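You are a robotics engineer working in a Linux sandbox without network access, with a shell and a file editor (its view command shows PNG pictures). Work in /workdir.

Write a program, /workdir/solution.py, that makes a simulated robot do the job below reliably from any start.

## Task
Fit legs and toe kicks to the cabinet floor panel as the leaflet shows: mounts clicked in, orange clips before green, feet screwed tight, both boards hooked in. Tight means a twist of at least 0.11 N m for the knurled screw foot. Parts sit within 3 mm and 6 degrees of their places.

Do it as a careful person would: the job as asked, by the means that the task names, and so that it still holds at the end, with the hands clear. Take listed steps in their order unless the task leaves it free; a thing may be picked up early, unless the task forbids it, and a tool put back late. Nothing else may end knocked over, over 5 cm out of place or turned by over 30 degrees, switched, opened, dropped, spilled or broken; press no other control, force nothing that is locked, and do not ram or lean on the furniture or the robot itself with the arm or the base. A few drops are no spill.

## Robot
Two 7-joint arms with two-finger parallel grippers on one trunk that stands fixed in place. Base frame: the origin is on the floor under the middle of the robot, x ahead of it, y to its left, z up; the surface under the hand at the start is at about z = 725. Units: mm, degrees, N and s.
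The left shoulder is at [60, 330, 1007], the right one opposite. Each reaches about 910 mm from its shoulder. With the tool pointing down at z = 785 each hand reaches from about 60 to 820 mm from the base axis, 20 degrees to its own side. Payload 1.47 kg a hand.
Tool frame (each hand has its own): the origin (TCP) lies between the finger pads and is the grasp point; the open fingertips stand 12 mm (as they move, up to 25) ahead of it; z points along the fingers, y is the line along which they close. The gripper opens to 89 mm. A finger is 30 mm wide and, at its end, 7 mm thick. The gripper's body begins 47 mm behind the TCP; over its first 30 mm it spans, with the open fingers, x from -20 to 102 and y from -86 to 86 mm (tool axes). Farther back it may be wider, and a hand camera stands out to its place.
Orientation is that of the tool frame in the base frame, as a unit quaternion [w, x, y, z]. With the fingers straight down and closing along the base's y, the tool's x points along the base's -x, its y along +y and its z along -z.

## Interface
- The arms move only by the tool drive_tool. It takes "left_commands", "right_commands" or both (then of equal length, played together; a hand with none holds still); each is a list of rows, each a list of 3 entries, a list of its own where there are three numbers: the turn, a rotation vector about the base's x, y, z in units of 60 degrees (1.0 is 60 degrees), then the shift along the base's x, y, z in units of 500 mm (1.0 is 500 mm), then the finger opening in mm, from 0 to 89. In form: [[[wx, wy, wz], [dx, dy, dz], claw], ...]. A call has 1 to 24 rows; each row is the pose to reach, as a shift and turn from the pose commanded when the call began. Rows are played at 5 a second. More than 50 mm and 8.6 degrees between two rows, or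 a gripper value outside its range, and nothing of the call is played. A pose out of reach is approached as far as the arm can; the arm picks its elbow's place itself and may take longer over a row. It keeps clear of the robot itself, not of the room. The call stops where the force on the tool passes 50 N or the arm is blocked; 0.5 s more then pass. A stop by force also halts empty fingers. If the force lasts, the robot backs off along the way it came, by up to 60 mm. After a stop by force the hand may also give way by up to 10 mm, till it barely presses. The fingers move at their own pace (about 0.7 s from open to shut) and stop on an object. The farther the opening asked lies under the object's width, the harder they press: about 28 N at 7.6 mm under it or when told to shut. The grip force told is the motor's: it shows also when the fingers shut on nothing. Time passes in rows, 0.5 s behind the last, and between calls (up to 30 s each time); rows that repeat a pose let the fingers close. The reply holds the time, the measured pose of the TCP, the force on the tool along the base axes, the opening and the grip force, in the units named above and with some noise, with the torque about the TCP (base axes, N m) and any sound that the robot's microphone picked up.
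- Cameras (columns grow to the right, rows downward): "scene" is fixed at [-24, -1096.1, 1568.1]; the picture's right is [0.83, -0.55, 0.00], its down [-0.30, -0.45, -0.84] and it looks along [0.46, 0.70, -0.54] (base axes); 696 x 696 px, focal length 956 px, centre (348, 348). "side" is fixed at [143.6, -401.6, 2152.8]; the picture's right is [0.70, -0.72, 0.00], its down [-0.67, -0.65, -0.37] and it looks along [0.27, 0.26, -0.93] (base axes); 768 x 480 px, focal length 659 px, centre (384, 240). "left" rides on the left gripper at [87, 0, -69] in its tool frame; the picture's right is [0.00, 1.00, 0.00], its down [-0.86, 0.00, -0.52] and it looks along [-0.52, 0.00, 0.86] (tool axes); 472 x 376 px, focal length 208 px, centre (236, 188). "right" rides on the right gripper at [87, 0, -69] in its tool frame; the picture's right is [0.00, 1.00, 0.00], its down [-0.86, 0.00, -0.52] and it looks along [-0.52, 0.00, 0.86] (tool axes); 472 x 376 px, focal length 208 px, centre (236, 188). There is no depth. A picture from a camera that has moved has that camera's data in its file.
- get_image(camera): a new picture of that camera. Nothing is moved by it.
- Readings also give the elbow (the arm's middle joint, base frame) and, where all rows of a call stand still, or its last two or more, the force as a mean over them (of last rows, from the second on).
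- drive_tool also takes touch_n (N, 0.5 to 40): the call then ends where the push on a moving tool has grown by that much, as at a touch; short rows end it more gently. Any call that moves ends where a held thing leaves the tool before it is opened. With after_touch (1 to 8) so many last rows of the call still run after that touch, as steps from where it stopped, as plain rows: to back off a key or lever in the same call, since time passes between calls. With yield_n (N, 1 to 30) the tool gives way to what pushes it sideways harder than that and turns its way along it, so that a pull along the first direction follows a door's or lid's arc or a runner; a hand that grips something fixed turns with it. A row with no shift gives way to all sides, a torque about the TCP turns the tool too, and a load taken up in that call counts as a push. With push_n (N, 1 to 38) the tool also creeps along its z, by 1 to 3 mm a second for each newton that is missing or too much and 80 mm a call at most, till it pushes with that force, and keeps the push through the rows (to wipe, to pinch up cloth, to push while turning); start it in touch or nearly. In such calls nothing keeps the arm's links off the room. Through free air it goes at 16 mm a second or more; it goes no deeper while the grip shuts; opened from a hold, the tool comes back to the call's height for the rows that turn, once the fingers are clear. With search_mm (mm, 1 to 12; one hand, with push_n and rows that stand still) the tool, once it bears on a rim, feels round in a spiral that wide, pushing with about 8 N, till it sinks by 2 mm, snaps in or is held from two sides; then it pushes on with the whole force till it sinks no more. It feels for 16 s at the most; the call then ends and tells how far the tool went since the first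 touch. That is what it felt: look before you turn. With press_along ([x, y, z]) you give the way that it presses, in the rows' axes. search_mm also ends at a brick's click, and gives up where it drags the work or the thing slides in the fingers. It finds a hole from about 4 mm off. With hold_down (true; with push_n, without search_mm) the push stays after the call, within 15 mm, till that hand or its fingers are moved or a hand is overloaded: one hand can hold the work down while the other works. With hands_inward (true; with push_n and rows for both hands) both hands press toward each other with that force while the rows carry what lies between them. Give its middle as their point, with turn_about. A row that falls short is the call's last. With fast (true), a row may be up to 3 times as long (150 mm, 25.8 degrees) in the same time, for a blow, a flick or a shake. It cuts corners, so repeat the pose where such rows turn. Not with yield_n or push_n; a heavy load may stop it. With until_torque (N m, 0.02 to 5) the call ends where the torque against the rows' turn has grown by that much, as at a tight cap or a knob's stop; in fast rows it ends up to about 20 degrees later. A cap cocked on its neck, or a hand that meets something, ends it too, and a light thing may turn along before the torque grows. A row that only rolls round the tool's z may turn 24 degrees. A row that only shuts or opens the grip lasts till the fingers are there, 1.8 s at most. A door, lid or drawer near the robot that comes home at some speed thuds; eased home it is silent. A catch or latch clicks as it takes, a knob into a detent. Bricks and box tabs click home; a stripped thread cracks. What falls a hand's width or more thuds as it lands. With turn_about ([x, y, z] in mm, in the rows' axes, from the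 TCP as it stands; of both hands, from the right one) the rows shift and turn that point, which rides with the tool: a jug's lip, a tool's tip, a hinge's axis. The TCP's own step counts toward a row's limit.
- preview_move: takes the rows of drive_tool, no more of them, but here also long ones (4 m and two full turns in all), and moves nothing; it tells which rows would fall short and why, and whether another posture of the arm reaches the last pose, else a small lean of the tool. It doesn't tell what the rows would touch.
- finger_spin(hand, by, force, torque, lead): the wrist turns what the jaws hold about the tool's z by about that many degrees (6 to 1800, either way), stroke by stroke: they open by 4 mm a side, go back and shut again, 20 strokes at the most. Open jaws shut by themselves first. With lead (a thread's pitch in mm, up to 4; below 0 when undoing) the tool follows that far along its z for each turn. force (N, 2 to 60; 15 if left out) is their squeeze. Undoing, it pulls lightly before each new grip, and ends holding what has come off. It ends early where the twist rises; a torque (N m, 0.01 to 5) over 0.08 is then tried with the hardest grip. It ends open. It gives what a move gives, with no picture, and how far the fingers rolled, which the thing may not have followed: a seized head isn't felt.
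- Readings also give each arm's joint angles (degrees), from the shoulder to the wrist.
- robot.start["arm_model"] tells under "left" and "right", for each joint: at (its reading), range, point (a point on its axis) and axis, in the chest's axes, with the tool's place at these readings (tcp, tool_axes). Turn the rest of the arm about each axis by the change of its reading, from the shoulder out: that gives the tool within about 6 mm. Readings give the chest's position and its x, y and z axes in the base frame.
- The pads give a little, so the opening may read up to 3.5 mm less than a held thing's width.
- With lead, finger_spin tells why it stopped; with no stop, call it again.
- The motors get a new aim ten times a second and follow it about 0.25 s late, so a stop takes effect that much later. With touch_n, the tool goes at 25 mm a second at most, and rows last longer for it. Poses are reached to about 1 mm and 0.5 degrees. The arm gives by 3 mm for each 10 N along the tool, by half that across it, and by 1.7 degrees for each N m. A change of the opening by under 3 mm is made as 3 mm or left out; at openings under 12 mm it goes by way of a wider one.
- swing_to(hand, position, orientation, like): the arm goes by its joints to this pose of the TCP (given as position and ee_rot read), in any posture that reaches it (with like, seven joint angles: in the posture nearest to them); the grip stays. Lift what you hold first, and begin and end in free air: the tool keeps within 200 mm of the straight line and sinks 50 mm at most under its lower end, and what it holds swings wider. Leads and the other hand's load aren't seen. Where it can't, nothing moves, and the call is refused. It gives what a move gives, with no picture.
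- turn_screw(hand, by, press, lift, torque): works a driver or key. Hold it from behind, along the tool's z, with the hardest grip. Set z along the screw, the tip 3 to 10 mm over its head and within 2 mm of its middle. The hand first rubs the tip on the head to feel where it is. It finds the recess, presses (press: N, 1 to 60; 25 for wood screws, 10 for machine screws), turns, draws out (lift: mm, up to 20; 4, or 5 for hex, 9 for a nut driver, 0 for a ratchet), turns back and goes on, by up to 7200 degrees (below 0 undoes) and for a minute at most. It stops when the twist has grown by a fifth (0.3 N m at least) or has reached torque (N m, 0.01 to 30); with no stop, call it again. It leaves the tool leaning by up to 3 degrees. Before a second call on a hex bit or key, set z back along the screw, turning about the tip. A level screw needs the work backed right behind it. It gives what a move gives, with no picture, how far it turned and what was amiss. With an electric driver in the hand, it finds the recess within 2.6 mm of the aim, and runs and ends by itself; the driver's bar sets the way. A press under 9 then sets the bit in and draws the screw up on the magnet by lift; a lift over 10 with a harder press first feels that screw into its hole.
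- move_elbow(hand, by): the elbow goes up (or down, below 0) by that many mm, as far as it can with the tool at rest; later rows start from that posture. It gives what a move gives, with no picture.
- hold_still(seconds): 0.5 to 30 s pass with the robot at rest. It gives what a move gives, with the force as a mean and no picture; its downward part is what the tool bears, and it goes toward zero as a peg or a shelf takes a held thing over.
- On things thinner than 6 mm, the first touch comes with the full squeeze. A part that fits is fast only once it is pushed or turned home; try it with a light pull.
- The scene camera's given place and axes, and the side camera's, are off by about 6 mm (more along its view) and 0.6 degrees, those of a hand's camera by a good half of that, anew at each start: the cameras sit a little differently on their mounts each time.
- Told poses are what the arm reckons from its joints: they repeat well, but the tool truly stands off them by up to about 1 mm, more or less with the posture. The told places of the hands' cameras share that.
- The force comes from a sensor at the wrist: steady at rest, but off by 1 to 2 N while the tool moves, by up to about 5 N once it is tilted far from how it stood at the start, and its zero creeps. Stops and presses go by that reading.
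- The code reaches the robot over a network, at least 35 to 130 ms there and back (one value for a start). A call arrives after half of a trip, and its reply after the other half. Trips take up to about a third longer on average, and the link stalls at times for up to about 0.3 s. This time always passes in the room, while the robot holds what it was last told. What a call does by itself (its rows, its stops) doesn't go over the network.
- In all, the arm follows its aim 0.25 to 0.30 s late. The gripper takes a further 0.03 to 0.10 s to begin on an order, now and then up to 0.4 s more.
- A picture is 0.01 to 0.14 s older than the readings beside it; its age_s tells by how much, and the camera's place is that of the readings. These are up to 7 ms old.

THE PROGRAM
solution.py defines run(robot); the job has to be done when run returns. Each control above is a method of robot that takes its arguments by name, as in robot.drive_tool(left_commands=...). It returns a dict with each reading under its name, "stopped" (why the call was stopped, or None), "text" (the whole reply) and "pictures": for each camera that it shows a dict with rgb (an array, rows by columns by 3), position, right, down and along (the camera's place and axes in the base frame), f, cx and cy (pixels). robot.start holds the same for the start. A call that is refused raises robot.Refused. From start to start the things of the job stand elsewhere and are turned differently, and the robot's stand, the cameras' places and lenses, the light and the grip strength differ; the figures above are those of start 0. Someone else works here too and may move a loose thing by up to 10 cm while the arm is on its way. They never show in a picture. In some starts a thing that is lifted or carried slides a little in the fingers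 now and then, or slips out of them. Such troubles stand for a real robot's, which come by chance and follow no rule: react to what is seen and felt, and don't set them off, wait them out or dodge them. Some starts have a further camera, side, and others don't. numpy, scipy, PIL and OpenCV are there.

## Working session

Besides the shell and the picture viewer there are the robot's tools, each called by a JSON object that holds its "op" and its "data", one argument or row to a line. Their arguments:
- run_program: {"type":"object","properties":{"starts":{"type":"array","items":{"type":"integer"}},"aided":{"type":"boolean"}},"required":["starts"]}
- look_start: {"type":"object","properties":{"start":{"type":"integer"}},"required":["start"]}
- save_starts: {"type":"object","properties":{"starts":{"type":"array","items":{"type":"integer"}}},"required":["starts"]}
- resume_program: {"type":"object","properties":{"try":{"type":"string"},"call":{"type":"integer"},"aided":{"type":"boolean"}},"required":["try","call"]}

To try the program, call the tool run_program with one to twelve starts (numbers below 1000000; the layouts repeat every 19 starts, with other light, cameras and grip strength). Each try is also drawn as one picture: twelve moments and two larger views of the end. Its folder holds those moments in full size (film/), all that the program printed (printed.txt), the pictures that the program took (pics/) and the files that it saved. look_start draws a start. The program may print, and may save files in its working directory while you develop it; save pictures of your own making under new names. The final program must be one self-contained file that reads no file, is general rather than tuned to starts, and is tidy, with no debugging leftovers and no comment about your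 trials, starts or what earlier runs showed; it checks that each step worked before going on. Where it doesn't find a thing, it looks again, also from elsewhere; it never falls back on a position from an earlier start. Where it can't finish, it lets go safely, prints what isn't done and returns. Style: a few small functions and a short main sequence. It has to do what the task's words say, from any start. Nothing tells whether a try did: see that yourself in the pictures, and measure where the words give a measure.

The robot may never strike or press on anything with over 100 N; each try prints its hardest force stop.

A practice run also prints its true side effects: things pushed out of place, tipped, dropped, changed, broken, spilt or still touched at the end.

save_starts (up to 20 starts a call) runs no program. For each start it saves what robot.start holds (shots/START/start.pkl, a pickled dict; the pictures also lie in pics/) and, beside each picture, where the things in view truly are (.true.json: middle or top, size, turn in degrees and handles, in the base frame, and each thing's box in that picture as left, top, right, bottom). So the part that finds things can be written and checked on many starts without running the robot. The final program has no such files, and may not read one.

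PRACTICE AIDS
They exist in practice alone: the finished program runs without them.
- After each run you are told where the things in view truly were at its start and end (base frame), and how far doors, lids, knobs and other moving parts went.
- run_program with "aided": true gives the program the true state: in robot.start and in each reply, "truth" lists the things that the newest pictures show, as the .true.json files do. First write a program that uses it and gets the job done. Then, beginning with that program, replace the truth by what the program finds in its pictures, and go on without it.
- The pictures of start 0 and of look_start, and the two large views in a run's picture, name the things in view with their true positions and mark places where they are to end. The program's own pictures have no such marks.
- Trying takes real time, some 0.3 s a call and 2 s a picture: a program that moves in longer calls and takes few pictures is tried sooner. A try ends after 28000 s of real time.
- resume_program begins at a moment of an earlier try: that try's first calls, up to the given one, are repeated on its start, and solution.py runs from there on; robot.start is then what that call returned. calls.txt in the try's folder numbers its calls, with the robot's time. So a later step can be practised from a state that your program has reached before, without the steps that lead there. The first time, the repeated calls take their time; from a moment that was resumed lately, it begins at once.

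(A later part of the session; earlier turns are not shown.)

```bash
cd /workdir && cat src/g_plan.py src/z_debug.py dev.py tools.py p1.py p2.py x1.py
```

```text
# ---------------------------------------------------------------- planning

class Relief:
    """The height of these bodies over a millimetre grid, each grown by a margin."""

    def __init__(self, bodies, margin):
        points, self.heights = np.vstack([body.skin(2) for body in bodies]), np.full((1100, 1700), TABLE, 'f4')
        np.maximum.at(self.heights, self.cells(points), (points[:, 2] + margin - 2).astype('f4'))
        self.heights = cv2.dilate(self.heights, cv2.getStructuringElement(cv2.MORPH_ELLIPSE, (2 * margin + 1,) * 2))

    def cells(self, points):
        return tuple(np.clip(points[:, :2] + [-149.5, 850.5], 0, np.subtract(self.heights.shape, 1)).astype(int).T)

    def clear(self, pose, points):
        """Whether the points can come straight down to that pose."""
        points = apply(pose, points)
        return (points[:, 2] > self.heights[self.cells(points)] - .01).all()


@dataclass(eq=False)
class Grasp:
    """The TCP's pose in a part's frame. Only a firm grasp serves for fitting the part."""
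    pose: np.ndarray
    width: float
    tilt: float
    cost: float
    firm: bool

    @property
    def opening(self):
        return int(self.width) + 10


CLIP_GRIPS = [((0, 180), 40, (0, 0), (3, 14), 0), ((0, 180), 40, (0, 0), (6, 14), .5),
              ((90, 270), 64.6, (12.3, 0), (3, 14), 1), ((90, 270), 64.6, (12.3, 0), (6, 14), 1.5),
              ((45, 225), 56.6, (-3, -3), (3, 14), 5), ((135, 315), 56.6, (-3, 3), (3, 14), 5)]
GRIPS = {  # the hand's yaws, the width, the middle, the heights between which the pads bear, and the cost
    'mount': [(range(0, 360, 90), 40, (0, 0), (8.5, 30), 0), (range(45, 360, 90), 56.6, (0, 0), (8.5, 30), 5)],
    'leg': [(range(0, 360, 90), 30, (0, 0), (50, 75), 0), (range(0, 360, 15), 16, (0, 0), (77.5, 95), 3)],
    'orange clip': CLIP_GRIPS,
    'green clip': CLIP_GRIPS,
    'foot': [(range(0, 360, 15), 47, (0, 0), (21, 37), 0)],
    'long board': [((0, 180), 12, (0, 0), (76, 100), 0)],
    'short board': [((0, 180), 12, (0, 0), (76, 100), 0)],
}


def grasp_pose(tilt, width, heights):
    """The pose at which the pads reach down to the lower height and bear evenly about the z axis."""
    pad = apply(tool(0, tilt), Shape(box(30, 1, np.array([-22, 0]) + finger_reach(width)), 1000).skin(1))
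    lift = heights[0] - pad[:, 2].min()
    return at(-pad[pad[:, 2] + lift < heights[1], 0].mean(), 0, lift) @ tool(0, tilt)


@cache
def grasps(kind):
    found = []
    for (yaws, width, middle, heights, cost), tilt in itertools.product(GRIPS[kind], range(-20, 61, 10)):
        first = grasp_pose(tilt, width, heights)
        for yaw in yaws:
            grasp = Grasp(at(*middle, yaw=yaw) @ first, width, tilt, cost + abs(tilt) / (40 if tilt > 0 else 10), cost < 3)
            if not KINDS[kind][0].contains(apply(grasp.pose, hand_skin(grasp.opening))).any():
                found.append(grasp)
    return found


def strain(hand, pose, opening, lift, reliefs):
    """What it costs to take the hand down to this pose from that much higher; infinite if it cannot be done."""
    stretch = max(hand.stretch(pose), hand.stretch(raised(pose, lift)))
    if stretch > 645 or not hand.reaches(pose, 645) or not reliefs[0].clear(pose, hand_skin(opening)):
        return np.inf
    return (hand.bearing(pose)[1] / 130) ** 2 + max(0, stretch - 625) / 6 + 2 * (not reliefs[1].clear(pose, hand_skin(opening)))


def holds(bench, pose, choices, reliefs):
    """The cost of each (hand, grasp) that can hold a part at this pose."""
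    lift = bench.ceiling - pose[2, 3]
    costs = {(hand, grasp): strain(hand, pose @ grasp.pose, grasp.opening, lift, reliefs) for hand, grasp in choices}
    return {choice: cost for choice, cost in costs.items() if cost < np.inf}


def reliefs_of(bodies):
    return Relief(bodies, 3), Relief(bodies, 8)


@dataclass(eq=False)
class Move:
    """A part carried to a goal: into its slot, with that turn about the seat, or else onto the table."""
    cost: float
    hand: Hand
    grasp: Grasp
    part: Body
    goal: np.ndarray
    turn: object = None


def spots(bench, kind, bodies):
    """Free places on the table, beside the panel, for a part of this kind."""
    relief, (x0, y0) = Relief(bodies, 22), bench.panel.pose[:2, 3]
    poses = [at(x0 + x, y0 + side * y, TABLE, yaw) for x in range(-130, 100, 55) for y in range(215, 400, 45)
             for side in (1, -1) for yaw in range(0, KINDS[kind][0].period or 1, 45)]
    skin = KINDS[kind][0].skin(12)
    return [pose for pose in poses if relief.clear(pose, skin) and apply(pose, skin)[:, 0].min() > x0 - 175]


def pickups(bench, part, bodies):
    choices = itertools.product(bench.hands, grasps(part.kind))
    return {choice: cost + choice[1].cost for choice, cost in holds(bench, part.pose, choices, reliefs_of(without(bodies, part))).items()}


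def cheapest(costs, count):
    return dict(sorted(costs.items(), key=lambda item: item[1])[:count])


def set_downs(bench, part, picks, onward=None):
    """Moves of a part to the table; with onward (costs by hand and grasp), only to where one of these can take it up."""
    bodies = without(bench.bodies, part)
    reliefs, moves = reliefs_of(bodies), []
    for spot in spots(bench, part.kind, bodies):
        later = [cost + onward[choice] for choice, cost in holds(bench, spot, onward, reliefs).items()] if onward else [0]
        if later:
            moves += [Move(4 + picks[choice] + cost + min(later) + apart(spot, part.pose) / 500, *choice, part, spot)
                      for choice, cost in holds(bench, spot, cheapest(picks, 12), reliefs).items()]
    return moves


def fittings(bench, slot):
    """For each (hand, grasp) that can fill the slot, its cost and its turn about the seat."""
    choices = [(hand, grasp) for hand in bench.hands for grasp in grasps(slot.kind) if grasp.firm]
    reliefs, found, period = reliefs_of(bench.bodies), {}, KINDS[slot.kind][0].period or 30
    for turn in range(0, 360, period):
        for choice, cost in holds(bench, bench.panel.pose @ slot.seat @ at(yaw=turn), choices, reliefs).items():
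            found[choice] = min(found.get(choice, (np.inf, 0)), (cost + (choice[1].tilt / 16) ** 2, turn))
    return found


def clearings(bench, parts):
    """Moves that take away a neighbour which keeps the hands from one of these parts."""
    return [move for part in parts for other in without(bench.loose, part)
            if apart(part.pose, other.pose) < 220 and pickups(bench, part, without(bench.bodies, other))
            for move in set_downs(bench, other, pickups(bench, other, bench.bodies)) if apart(move.goal, part.pose) > 220]


def plan(bench, slot):
    """The moves that bring a part into this slot or nearer to it, best first."""
    parts, fits = [part for part in bench.loose if part.kind == slot.kind], fittings(bench, slot)
    picks = {part: pickups(bench, part, bench.bodies) for part in parts}
    moves = [Move(cost + fits[choice][0], *choice, part, bench.panel.pose @ slot.seat @ at(yaw=fits[choice][1]), fits[choice][1])
             for part in parts for choice, cost in picks[part].items() if choice in fits]
    if fits and all(move.cost > 8 for move in moves):
        onward = cheapest({choice: cost + choice[1].cost for choice, (cost, _) in fits.items()}, 24)
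        moves += [move for part in parts if picks[part] for move in set_downs(bench, part, picks[part], onward)]
    return sorted(moves or clearings(bench, parts), key=lambda move: move.cost)


def aloft(bench, pose, points):
    """That pose, raised or lowered till the lowest of its points just clears everything."""
    return raised(pose, bench.ceiling - apply(pose, points)[:, 2].min())


def route(bench, hand, start, goal, points):
    """Poses that lead from one raised pose to another, round the leaflet if need be."""
    relief = Relief(bench.fixtures, 8)
    paths = [hand.between(start, goal, bow=bow) for bow in (0, 50, 100, 160)]
    return min(paths, key=lambda path: sum(not relief.clear(pose, points) for pose in path))


def feasible(bench, move):
    """Asks the robot whether the arm can do the whole move."""
    hand, take, leave = move.hand, move.part.pose @ move.grasp.pose, move.goal @ move.grasp.pose
    over_take, over_leave = (raised(pose @ move.grasp.pose, bench.ceiling - pose[2, 3]) for pose in (move.part.pose, move.goal))
    first, second = hand.between(hand.aim, over_take), hand.between(over_take, over_leave)
    bench.use(hand)
    return hand.can_follow([*first[:-1:4], over_take, take, over_take, *second[:-1:4], over_leave, leave][-24:])


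import pickle, time, traceback, copy
np.set_printoptions(linewidth=250, suppress=True, legacy='1.25')
LOG = {'n': 0, 't': 0, 'file': None, 'saves': 0, 't0': time.time()}


def log(*words):
    if LOG['file'] is None:
        LOG['file'] = open('log.txt', 'w')
    print(f"{LOG['n']:4d} {LOG['t']:6.1f}", *words, file=LOG['file'], flush=True)


def brief(pose):
    return np.r_[pose[:3, 3], heading(pose[:3, 0]), np.degrees(np.arccos(np.clip(pose[2, 2], -1, 1)))].round(1)


def six(pose):
    return np.r_[pose[:3, 3], turn_of(pose)].round(2)


def log_call(hand, count, options):
    r = hand.reply
    log('   .', hand.side[0], count, options or '', hand.read('position'), 'F', hand.read('wrist_force'), 'T', hand.read('wrist_torque'), 'o', hand.read('opening'),
        'q', hand.read('joint angles').round().astype(int), (r['stopped'] or '')[:60], r.get('heard') or '', *[k for k in r if 'reach' in k])


def log_bench(bench):
    for b in bench.bodies:
        log('body', b.kind, brief(b.pose), b.middle.round())
    save_state(bench)


def save_state(bench):
    hands = [{k: v for k, v in h.__dict__.items() if k not in ('robot', 'reply', 'held')} | {'held': h.held and (h.held.kind, h.held.pose)} for h in bench.hands]
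    pack = lambda bodies: [(b.kind, b.pose) for b in bodies]
    pickle.dump(dict(hands=hands, panel=bench.panel.pose, fixtures=pack(bench.fixtures), loose=pack(bench.loose),
                     filled={SLOTS.index(s): p for s, p in bench.filled.items()}), open(f"state{LOG['n']:04d}.pkl", 'wb'))


def load_state(bench, state):
    for h, d in zip(bench.hands, state['hands']):
        h.__dict__.update(d)
        h.held = d['held'] and Body(*d['held'])
    bench.panel, bench.filled = Body('panel', state['panel']), {SLOTS[i]: p for i, p in state['filled'].items()}
    bench.fixtures, bench.loose = ([Body(*b) for b in state[k]] for k in ('fixtures', 'loose'))


def save(views, tag, **more):
    rows = [dict(rgb=(255 * (v.light - .002).clip(0) ** (1 / 2.2)).round().astype('u1'), side=v.hand.side, focal=v.focal, centre=v.centre, camera=v.camera, grey=v.grey,
                 screens=[(b.kind, b.pose) for b in v.screens]) for v in views]
    pickle.dump(dict(views=rows, **more), open(f"{tag}{LOG['n']:04d}.pkl", 'wb'))


class Counted:
    def __init__(self, robot):
        self.robot, self.start, self.Refused = robot, robot.start, robot.Refused

    def __getattr__(self, name):
        def call(**arguments):
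            reply = getattr(self.robot, name)(**arguments)
            LOG['n'] += 1
            LOG['t'] = reply.get('time_s', LOG['t'])
            if name == 'preview_move' and 'fall short' in reply['text']:
                log('preview', reply['text'][:200].replace('\n', ' '))
            return reply
        return call


def debug_run(robot, main):
    try:
        main(Counted(robot))
    except Exception:
        log(traceback.format_exc())
        print(traceback.format_exc()[-400:])
    log('end', 'real', round(time.time() - LOG['t0']), 'cpu', round(time.process_time()))
import glob,time,re,sys
from tools import *
for f in sorted(glob.glob('/workdir/src/*.py')): exec(compile(open(f).read(),f,'exec'))
def log(*a):
    if VERBOSE[0]: print(*a)
VERBOSE=[0]
def save(*a,**k):pass
def save_state(*a):pass
class FakeRobot:
    start=start(0);Refused=Exception
def bench_of(path):
    b=Bench(FakeRobot);load_state(b,pickle.load(open(path,'rb')));return b
def views_of(path):
    d=pickle.load(open(path,'rb'));out=[]
    for r in d['views']:
        v=View.__new__(View);v.rgb=r['rgb'];v.light=(r['rgb'].astype('f4')/255)**2.2+.002;v.focal,v.centre,v.camera,v.grey=r['focal'],r['centre'],r['camera'],r['grey'];v.screens=[Body(*b) for b in r['screens']];v.side=r['side'];out.append(v)
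    return out,d
def overlay(v,items,zoom=True,size=400):
    U=[v.pixels(apply(inv(v.camera),P[:,:3])) for P,c in items]
    if zoom:
        u=U[0] if len(U[0]) else np.array([[0,0],[400,400.]]);c=(u.max(0)+u.min(0))/2;h=max((u.max(0)-u.min(0)).max()/2*1.4,20);k=size/2/h;W=H=size
    else: c=v.centre;k=size/400;W,H=int(v.rgb.shape[1]*k),int(v.rgb.shape[0]*k)
    A=np.array([[k,0,W/2-k*c[0]],[0,k,H/2-k*c[1]]]);w=cv2.warpAffine((255*(v.rgb/255)**.7).astype('u1'),A,(W,H),flags=cv2.INTER_CUBIC)
    for u,(P,col) in zip(U,items):
        for q in u:
            if np.abs(q).max()<2000: cv2.circle(w,tuple((((q-c)*k+[W/2,H/2])*16).astype(int)),16,col,-1,cv2.LINE_AA,4)
    return w
import json,glob,pickle,numpy as np,cv2
def things(s):
    d={}
    for f in sorted(glob.glob(f'shots/{s}/pics/*.true.json')):
        for t in json.load(open(f))['things']:
            d[(t['name'],tuple(t['centre']))]=t
    return [d[k] for k in sorted(d)]
def start(s): return pickle.load(open(f'shots/{s}/start.pkl','rb'))
def shots(run,n='shots.pkl'): return pickle.load(open(glob.glob(f'runs/{run}*/'+n)[0],'rb'))
def mont(ims,out='/tmp/a.jpg',cols=2,scale=2,rgb=True):
    ims=[cv2.resize(i[...,::-1] if rgb and i.ndim==3 else i,None,fx=scale,fy=scale,interpolation=cv2.INTER_CUBIC) for i in ims]
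    ims=[cv2.cvtColor(i,cv2.COLOR_GRAY2BGR) if i.ndim==2 else i for i in ims]
    H=max(i.shape[0] for i in ims);W=max(i.shape[1] for i in ims)
    rows=(len(ims)+cols-1)//cols
    o=np.zeros((H*rows,W*cols,3),np.uint8)
    for k,i in enumerate(ims): o[k//cols*H:k//cols*H+i.shape[0],k%cols*W:k%cols*W+i.shape[1]]=i
    cv2.imwrite(out,o,[cv2.IMWRITE_JPEG_QUALITY,92])
from dev import *
runs=sorted(glob.glob('runs/01[45]_*'))[int(sys.argv[1])::2]
for r in runs:
    b=bench_of(sorted(glob.glob(r+'/state*'))[0]);V,_=views_of(glob.glob(r+'/survey*')[0]);b.fixtures=find_fixtures(b,V);o='';t0=time.time()
    for slot in SLOTS:
        o+=' |' if SLOTS.index(slot) in(4,8,12,16) else ''
        for k in range(5):
            M=plan(b,slot)
            if not M: o+=' NONE';b.loose.remove([p for p in b.loose if p.kind==slot.kind][0]);b.filled[slot]=slot.seat;break
            m=M[0];o+=f" {m.hand.side[0].upper()}{m.grasp.tilt}"+('s' if not m.grasp.firm else 'w' if m.grasp.width>60 else '')+(f"({m.cost:.0f})" if m.cost>5 else '')
            if m.turn is None: m.part.pose=m.goal;o+='>' if m.part.kind==slot.kind else 'X>'
            else: b.loose.remove(m.part);b.filled[slot]=raised(slot.seat,-12*(slot.kind=='foot'));break
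    print(int(r[-2:])%19,o,round(time.time()-t0))
from dev import *
def why(b,part):
    bodies=without(b.bodies,part);R={x:Relief([x],3) for x in bodies if norm(x.middle[:2]-part.middle[:2])<400}
    for h in b.hands:
      for g in grasps(part.kind):
        p=part.pose@g.pose
        if h.reaches(p):
            print(h.side,g.tilt,g.width,round(h.bearing(p)[1]),h.reaches(raised(p,b.ceiling-725)),[(x.kind,*x.middle[:2].round()) for x,r in R.items() if not r.clear(p,hand_skin(g.opening))])
for r,kind,xy,n in(('runs/015_start47','foot',(931,-318),15),('runs/015_start49','orange clip',(874,-411),9)):
    b=bench_of(sorted(glob.glob(r+'/state*'))[0]);V,_=views_of(glob.glob(r+'/survey*')[0]);b.fixtures=find_fixtures(b,V)
    part=min(b.loose,key=lambda p:norm(p.middle[:2]-xy));done={s.kind for s in SLOTS[:n]}
    b.loose=[p for p in b.loose if p.kind not in done or p is part];b.filled={s:s.seat for s in SLOTS[:n]}
    print(kind,brief(part.pose),b.ceiling);why(b,part)
def run(robot):
    bench=Bench(robot)
    pickle.dump(robot.start.get('truth'),open('truth.pkl','wb'))
    survey(bench)
    print([bench.missing(k) for k in KINDS],[b.kind for b in bench.fixtures])
```

```bash
cd /workdir && ls runs | head -80; ls start0/pics; cat e7.py | head -120; cat mot.py | head -80
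```

```text
002_start0
003_start0
004_start0
005_start0
006_start0
007_start0
008_start0
009_start0
010_start1
010_start2
010_start6
010_start9
011_start19
011_start22
011_start23
011_start24
011_start26
011_start27
011_start29
011_start30
011_start31
011_start32
011_start33
011_start35
012_start26
012_start27
013_start27
014_start38
014_start40
015_start39
015_start41
015_start42
015_start43
015_start44
015_start45
015_start46
015_start47
015_start48
015_start49
015_start50
015_start51
000_left.json
000_left.png
000_right.json
000_right.png
000_scene.json
000_scene.png
000_side.json
000_side.png
def ori(psi,tilt): return Rz(psi)@Ry(-tilt)@np.diag([1.,-1,-1])
def quat(R): q=Rot.from_matrix(R).as_quat();return [q[3],*q[:3]]
def run(robot):
    b=Bot(robot);np.set_printoptions(suppress=True,linewidth=200);out=[]
    h='left'
    b.call('swing_to',hand=h,position=[550,200,950],orientation=quat(ori(30,0)),like=[0,0,0,115,0,60,0])
    b.call('hold_still',seconds=1);P,R=b.pose(h);C=np.zeros(3);W=np.zeros(3)
    def mv(d=(0,0,0),w=(0,0,0),**k):
        nonlocal C,W
        b.rel(h,d,w,**k);C=C+d;W=W+w;p,Q=b.pose(h)
        out.append(f"{C.round(2)} {W.round(2)} | {(p-P).round(1)} {Rot.from_matrix(Q@R.T).as_rotvec(degrees=True).round(1)} {k or ''}")
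    for i in range(10): mv((.2,0,0))
    for i in range(8): mv((-.2,0,0))
    for i in range(6): mv((0,.3,0))
    for i in range(6): mv(w=(0,.12,0))
    for i in range(2): mv((0,0,-3),touch_n=3)
    mv((0,0,-20),n=4,touch_n=3);mv((0,0,26));mv((0,0,-10),n=10);mv((0,0,-10),n=2);mv((0,0,20))
    for d in((.3,0,0),(.3,0,0),(0,-.3,0),(0,-.3,0),(-.45,.2,0)):
        mv(np.array(d)+(3,3,0));mv((-3,-3,0))
    open('out.txt','w').write('\n'.join(out))
import numpy as np, pickle, time
from scipy.spatial.transform import Rotation as Rot
DOWN=np.diag([-1.,1,-1])
def Rz(a): return Rot.from_euler('z',a,degrees=True).as_matrix()
def Ry(a): return Rot.from_euler('y',a,degrees=True).as_matrix()
def Rx(a): return Rot.from_euler('x',a,degrees=True).as_matrix()
class Bot:
    def __init__(s,robot):
        s.r=robot; s.last=robot.start; s.open={h:s.last[h+'_opening'] for h in('left','right')}; s.shots=[]
    def pose(s,h):
        q=s.last[h+'_ee_rot']; return np.array(s.last[h+'_position'],float),Rot.from_quat([*q[1:],q[0]]).as_matrix()
    def call(s,name,**k):
        s.last=getattr(s.r,name)(**k); return s.last
    def go(s,h,p,R=None,o=None,step=45,astep=8,hold=0,**k):
        p0,R0=s.pose(h)
        if R is None:R=R0
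        if o is not None: s.open[h]=o
        d=np.array(p,float)-p0; w=Rot.from_matrix(R@R0.T).as_rotvec(degrees=True)
        n=int(max(1,np.ceil(np.linalg.norm(d)/step),np.ceil(np.linalg.norm(w)/astep)))
        if n+hold>24:
            f=20/n
            s.go(h,p0+d*f,Rot.from_rotvec(w*f,degrees=True).as_matrix()@R0,o,step,astep,0,**k)
            if s.last['stopped']: return s.last
            return s.go(h,p,R,o,step,astep,hold,**k)
        rows=[[list(w*i/n/60),list(d*i/n/500),float(min(89,s.open[h]))] for i in range(1,n+1)]
        rows+=[rows[-1]]*hold
        return s.call('drive_tool',**{h+'_commands':rows},**k)
    def rel(s,h,d=(0,0,0),w=(0,0,0),o=None,n=1,hold=0,**k):
        if o is not None: s.open[h]=o
        d=np.array(d,float);w=np.array(w,float)
        rows=[[list(w*i/n/60),list(d*i/n/500),float(min(89,s.open[h]))] for i in range(1,n+1)]
        rows+=[rows[-1]]*hold
        return s.call('drive_tool',**{h+'_commands':rows},**k)
    def shot(s,cam,tag=''):
        r=s.r.get_image(camera=cam)
        s.shots.append(dict(tag=tag,cam=cam,pic=r['pictures'][cam],read={k:v for k,v in r.items() if k!='pictures'}))
        return r
    def save(s,n='shots.pkl'): pickle.dump(s.shots,open(n,'wb'))
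    def show(s,h,tag=''):
        l=s.last
        print(tag,'t',l['time_s'],'p',l[h+'_position'],'F',l[h+'_wrist_force'],'T',l[h+'_wrist_torque'],'o',l[h+'_opening'],l[h+'_grip_force'],'q',l[h+'_joint angles'],'stop',(l['stopped'] or '')[:90],{k:v for k,v in l.items() if not k.startswith(('left','right','chest','stopped')) and k not in('text','pictures','time_s','stopped','truth','arm_model')})
```

View /workdir/start0/pics/000_scene.png

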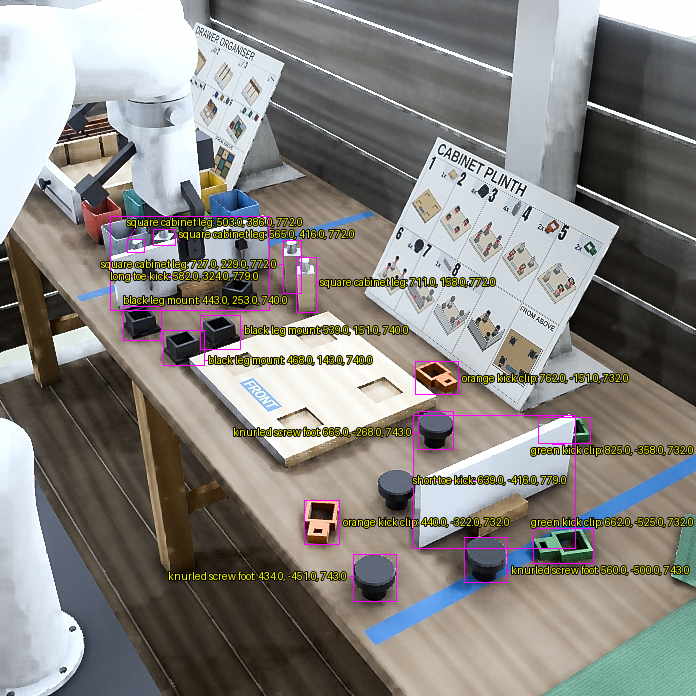

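```bash
cd /workdir && cat e4.py e5.py e6.py | head -230; ls runs/008_start0 runs/014_start38; head -c 1500 runs/014_start38/log.txt
```

```text
def run(robot):
    b=Bot(robot)
    h='left'
    b.go('right',[450,-350,1000],DOWN)
    P=np.array([517.9,39.5])
    def grab(h,xy,z,R,o):
        b.go(h,[*xy,900],R,o=o,hold=1); b.go(h,[*xy,z+15],R);b.go(h,[*xy,z],R,hold=1); b.rel(h,o=0); b.show(h,'grip')
        b.rel(h,(0,0,900-z),n=4); b.call('hold_still',seconds=1); b.show(h,'lifted');b.shot(h,'held')
    grab(h,[466.9,142.3],757,DOWN,62)
    b.go(h,[*P,900],DOWN);b.go(h,[*P,782],DOWN,hold=1);b.go(h,[*P,782],DOWN,hold=1);b.shot(h,'pre')
    b.rel(h,(0,0,-16),n=16,touch_n=4);b.show(h,'touch')
    for i in range(6):
        b.rel(h,(0,0,-1.5),n=2,hold=2);b.show(h,'push')
        if b.last[h+'_wrist_force'][2]>28:break
    b.shot(h,'in')
    b.rel(h,(0,0,0),hold=3,push_n=2);b.show(h,'relax')
    b.rel(h,(0,0,8),n=8,touch_n=5);b.show(h,'pull')
    b.rel(h,o=62);b.rel(h,(0,0,120),n=4);b.shot(h,'done')
    grab(h,[709.4,156.7],795,Rz(62.5)@DOWN,55)
    b.go(h,[*P,900],Rz(90)@DOWN);b.go(h,[*P,845],Rz(90)@DOWN,hold=1);b.go(h,[*P,845],Rz(90)@DOWN,hold=1);b.shot(h,'pre')
    b.rel(h,(0,0,-40),n=20,touch_n=4);b.show(h,'touch')
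    b.rel(h,hold=5,push_n=20,search_mm=4);b.show(h,'search')
    b.rel(h,hold=5,push_n=30);b.show(h,'push');b.shot(h,'in')
    b.rel(h,(0,0,0),hold=3,push_n=2);b.show(h,'relax')
    b.rel(h,(0,0,8),n=8,touch_n=5);b.show(h,'pull')
    b.rel(h,o=55);b.rel(h,(0,0,100),n=4);b.shot(h,'done')
    b.go(h,[450,300,1000],DOWN)
    h='right'
    grab(h,[446.3,-313.5],752,Rz(-129)@DOWN,60)
    b.go(h,[*P,900],Rz(-180)@DOWN);b.go(h,[*P,870],Rz(-180)@DOWN,hold=1);b.go(h,[*P,870],Rz(-180)@DOWN,hold=1);b.shot(h,'pre')
    b.rel(h,(0,0,-80),n=20,touch_n=3);b.show(h,'touch');b.shot(h,'touch')
    b.rel(h,hold=5,push_n=10,search_mm=4);b.show(h,'search');b.shot(h,'in')
    b.rel(h,o=60);b.rel(h,(0,0,100),n=4);b.shot(h,'done')
    b.go(h,[450,-300,900],Rz(-90)@DOWN)
    grab(h,[432.4,-451.4],769,Rz(-90)@DOWN,66)
    b.go(h,[*P,920],Rz(-90)@DOWN);b.go(h,[*P,890],Rz(-90)@DOWN,hold=1);b.go(h,[*P,890],Rz(-90)@DOWN,hold=1);b.shot(h,'pre')
    b.rel(h,(0,0,-30),n=20,touch_n=3);b.show(h,'touch');b.shot(h,'touch')
    for i in range(3):
        b.call('finger_spin',hand=h,by=720,torque=0.16,lead=2.);b.show(h,'spin');b.shot(h,'spin')
    b.rel(h,(0,0,60),n=4,o=70);b.shot(h,'done')
    b.save()
def run(robot):
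    b=Bot(robot);h='right';t0=time.time()
    def T():
        r=b.shot(h); print([(t['name'][-4:],t['centre'],t['foot_top_z'],t['tilt'],t['yaw']) for t in r['truth'] if abs(t['centre'][1]-40)<30])
    def tq(tag):
        l=b.last;R=b.pose(h)[1];print(tag,round(time.time()-t0,1),l['time_s'],'yaw',round(np.degrees(np.arctan2(-R[1,0],-R[0,0])),1),l[h+'_position'],l[h+'_wrist_force'],l[h+'_wrist_torque'],l[h+'_opening'],l['stopped'],l.get('heard'))
    b.call('hold_still',seconds=.5);tq('s');print(b.last['text'])
    b.rel(h,o=60)
    b.rel(h,w=(0,0,160),n=8);tq('back')
    b.rel(h,o=0);tq('grip')
    b.rel(h,w=(0,0,-160),d=(0,0,-.9),n=8,until_torque=.12);tq('turn')
    b.rel(h,o=60)
    b.rel(h,w=(0,0,160),n=8);tq('back');T()
    b.rel(h,o=0);tq('grip')
    b.rel(h,w=(0,0,-100),d=(0,0,-.5),n=8,until_torque=.12);tq('turn')
    for i in range(16):
        b.rel(h,w=(0,0,-6),n=2,hold=2);tq('step')
        if i%4==3:T()
    b.save()
def ori(psi,tilt): return Rz(psi)@Ry(-tilt)@np.diag([1.,-1,-1])
SH={'left':np.array([60,330,1007.]),'right':np.array([60,-330,1007.])}
def ang(b,h):
    p,R=b.pose(h); psi=np.degrees(np.arctan2(R[0,1],-R[1,1]))
    mid=-20 if h=='left' else 20
    psi=(psi-mid+180)%360-180+mid
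    return p,psi,np.degrees(np.arctan2(R[2,0],-R[2,2]))
def go2(b,T,fast=False):
    k=2.9 if fast else 1
    S={h:ang(b,h) for h in T}
    n=int(max(max(np.linalg.norm(np.array(T[h][0])-S[h][0])/48/k,np.hypot(T[h][1]-S[h][1],T[h][2]-S[h][2])/8.3/k) for h in T))+1
    for i0 in range(0,n,24):
        kw={}
        for h in T:
            f=i0/n;p0=S[h][0]+(np.array(T[h][0])-S[h][0])*f;R0=ori(S[h][1]+(T[h][1]-S[h][1])*f,S[h][2]+(T[h][2]-S[h][2])*f)
            rows=[]
            for i in range(i0+1,min(n,i0+24)+1):
                f=i/n;p=S[h][0]+(np.array(T[h][0])-S[h][0])*f;R=ori(S[h][1]+(T[h][1]-S[h][1])*f,S[h][2]+(T[h][2]-S[h][2])*f)
                rows.append([list(Rot.from_matrix(R@R0.T).as_rotvec(degrees=True)/60),list((p-p0)/500),89.])
            kw[h+'_commands']=rows
        t0=b.last['time_s']
        try: b.call('drive_tool',**kw,**({'fast':True} if fast else {}))
        except Exception as e: print('refused',e);return
    if 0:
      for h in T: print(h,'rows',n,'dt',round(b.last['time_s']-t0,2),'err',(b.pose(h)[0]-T[h][0]).round(1),np.round(ang(b,h)[1:],1),T[h][1:],b.last[h+'_joint angles'],b.last['stopped'])
def run(robot):
    b=Bot(robot);t0=time.time()
    tr={}
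    def shot(h,tag):
        r=b.shot(h,tag);b.shots[-1]['read']={k:v for k,v in b.last.items() if k not in('pictures','truth','arm_model')};b.shots[-1]['truth']=r.get('truth')
        for t in r.get('truth') or []: tr[(t['name'],tuple(t['centre']))]=t
    for c,p in robot.start['pictures'].items(): b.shots.append(dict(tag='start',cam=c,pic=p,read={k:v for k,v in robot.start.items() if k!='pictures'}))
    for t in robot.start['truth']: tr[(t['name'],tuple(t['centre']))]=t
    for c,p in [('scene',robot.start['pictures']['scene'])]:
        import cv2
        im=p['rgb'].astype('f4');X,Y=np.meshgrid(np.arange(400,900,2.),np.arange(-450,350,2.))
        q=np.stack([X,Y,X*0+743],-1)-p['position'];z=q@p['along']
        o=cv2.remap(im,(p['f']*(q@p['right'])/z+p['cx']).astype('f4'),(p['f']*(q@p['down'])/z+p['cy']).astype('f4'),1)
        g=cv2.blur(np.minimum(o[...,0],o[...,1]),(130,150));i=np.unravel_index(g.argmax(),g.shape);P=np.array([X[i],Y[i]]);print(P)
    go2(b,{'left':((520,330,1020),-90,15),'right':((520,-330,1020),90,15)})
    for dx,dy in [(-100,400),(120,390),(90,150),(-100,150)]:
        go2(b,{'left':((P[0]+dx,P[1]+dy,990),0,40),'right':((P[0]+dx,P[1]-dy,990),0,40)})
        shot('left','survey');shot('right','survey')
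    shot('scene','survey')
    go2(b,{'left':((P[0]-30,P[1]+20,930),60,20),'right':((560,-450,1000),0,20)},True);shot('left','cal')
    go2(b,{'left':((P[0]-30,P[1]+20,930),-120,10)},True);shot('left','cal')
    go2(b,{'left':((560,350,1000),0,20),'right':((560,-450,1000),0,20)},True)
    go2(b,{'right':((P[0]-30,P[1]-20,930),-60,20)},True);shot('right','cal')
    go2(b,{'right':((P[0]-30,P[1]-20,930),120,10)},True);shot('right','cal')
    go2(b,{'right':((560,-400,1000),0,20)},True)
    T=sorted(tr.values(),key=lambda t:(t['name'],t['centre']))
    def pick(n,k): 
        c=[t for t in T if n in t['name']];return c[k%len(c)]
    for a,c in [(pick('mount',1),pick('foot',1)),(pick('cabinet leg',3),pick('green',1)),(pick('long',0),pick('short',0)),(pick('cabinet leg',0),pick('orange',0))]:
        G={}
        for h,t in(('left',a),('right',c)):
            d=np.array(t['centre'][:2])-SH[h][:2];az=np.degrees(np.arctan2(d[1],d[0]));r=np.linalg.norm(d)
            tilt=np.clip((r-680)*.3,0,45);z=930 if 'toe' in t['name'] else 880
            back=max(0,r-780)+tilt*.5
            G[h]=((*(np.array(t['centre'][:2])-d/r*back),z-30*('toe' not in t['name'])*('leg' not in t['name'])*(tilt==0)*0),az,tilt)
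        if abs(G['left'][0][1]-G['right'][0][1])<260: continue
        go2(b,G);shot('left',a['name']);shot('right',c['name'])
    b.save();pickle.dump(T,open('truth.pkl','wb'));print('real',time.time()-t0,'sim',b.last['time_s'],'t0',t0)
runs/008_start0:
calls.txt
film
film.png
pics
printed.txt
shots.pkl
solution.py

runs/014_start38:
calls.txt
film
film.png
log.txt
pics
printed.txt
solution.py
state0061.pkl
survey0061.pkl
truth.pkl
   3    9.5    . l 8  [520.5 131.  980.5] F [-0.4  0.1 -0.3] T [-0.02 -0.08  0.  ] o 88.7 q [  1  -7  24 128  -9  41  32]  
   7   16.3    . r 8  [ 520.4 -131.4  979.8] F [-0.3 -0.9 -0.2] T [ 0.13 -0.05  0.04] o 88.7 q [ -1  -7  26 128  -8  40  31]  
   9   17.4 find panel [(0.38, 594.0, -43.0), (0.26, 577.0, -43.0), (0.26, 594.0, -66.0)]
  11   23.6    . l 12  [553.7 -22.3 981.1] F [-0.1 -0.2 -0.3] T [ 0.03 -0.01  0.01] o 88.7 q [ 16  32  37  79 -38  81 108]  
  14   30.6    . l 22  [533.1 -23.2 979.7] F [ 0.  -0.2 -0.3] T [0.02 0.01 0.  ] o 88.7 q [-11  46  74  81 -44  85 -58]  
  18   36.9    . r 10  [554.5 -61.6 979.5] F [-0.6 -0.6 -0.2] T [ 0.09 -0.1   0.04] o 88.7 q [  4  20  38  96 -34  72 102]  
  21   43.9    . r 22  [532.9 -62.3 980.2] F [0.  0.1 0. ] T [-0.01  0.01 -0.02] o 88.7 q [-30  36  78  96 -36  78 -66]  
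  25   48.9    . l 3  [403.6 356.9 980. ] F [-0.1  0.4 -0.1] T [-0.05 -0.01 -0.01] o 88.7 q [ -6 -37   1 152   2  50  -6]  
  28   52.0    . l 3  [533.4 357.2 980.6] F [-0.2  0.2  0. ] T [-0.02 -0.02  0.01] o 88.7 q [ -5 -12   1 135   2  38  -5]  
  31   54.5    . l 3  [664.2 356.9 980.5] F [-0.1 -0.1 -0.4] T [ 0.02 -0.03  0.02] o 88.7 q [ -4   8   2 117   3  25  -5]  
  34   58.3    . l 6  [664.2 107.8 980.4] F [-0.2 -0.1  0.1] T [ 0.02 -0.02  0.01] o 88.7 q [ 18  16   4 105 -23  33  39]  
  37   61.6    . l 3  [534.1 106.4 979.4] F [-0.2 -0.1 -0.3] T [ 0.02 -0.03  0.02] o 88.7 q [ 20  -2   8 123 -14  42  37]  
  40   64.1    . l 3  [403.7 106.6 980.7] F [
```

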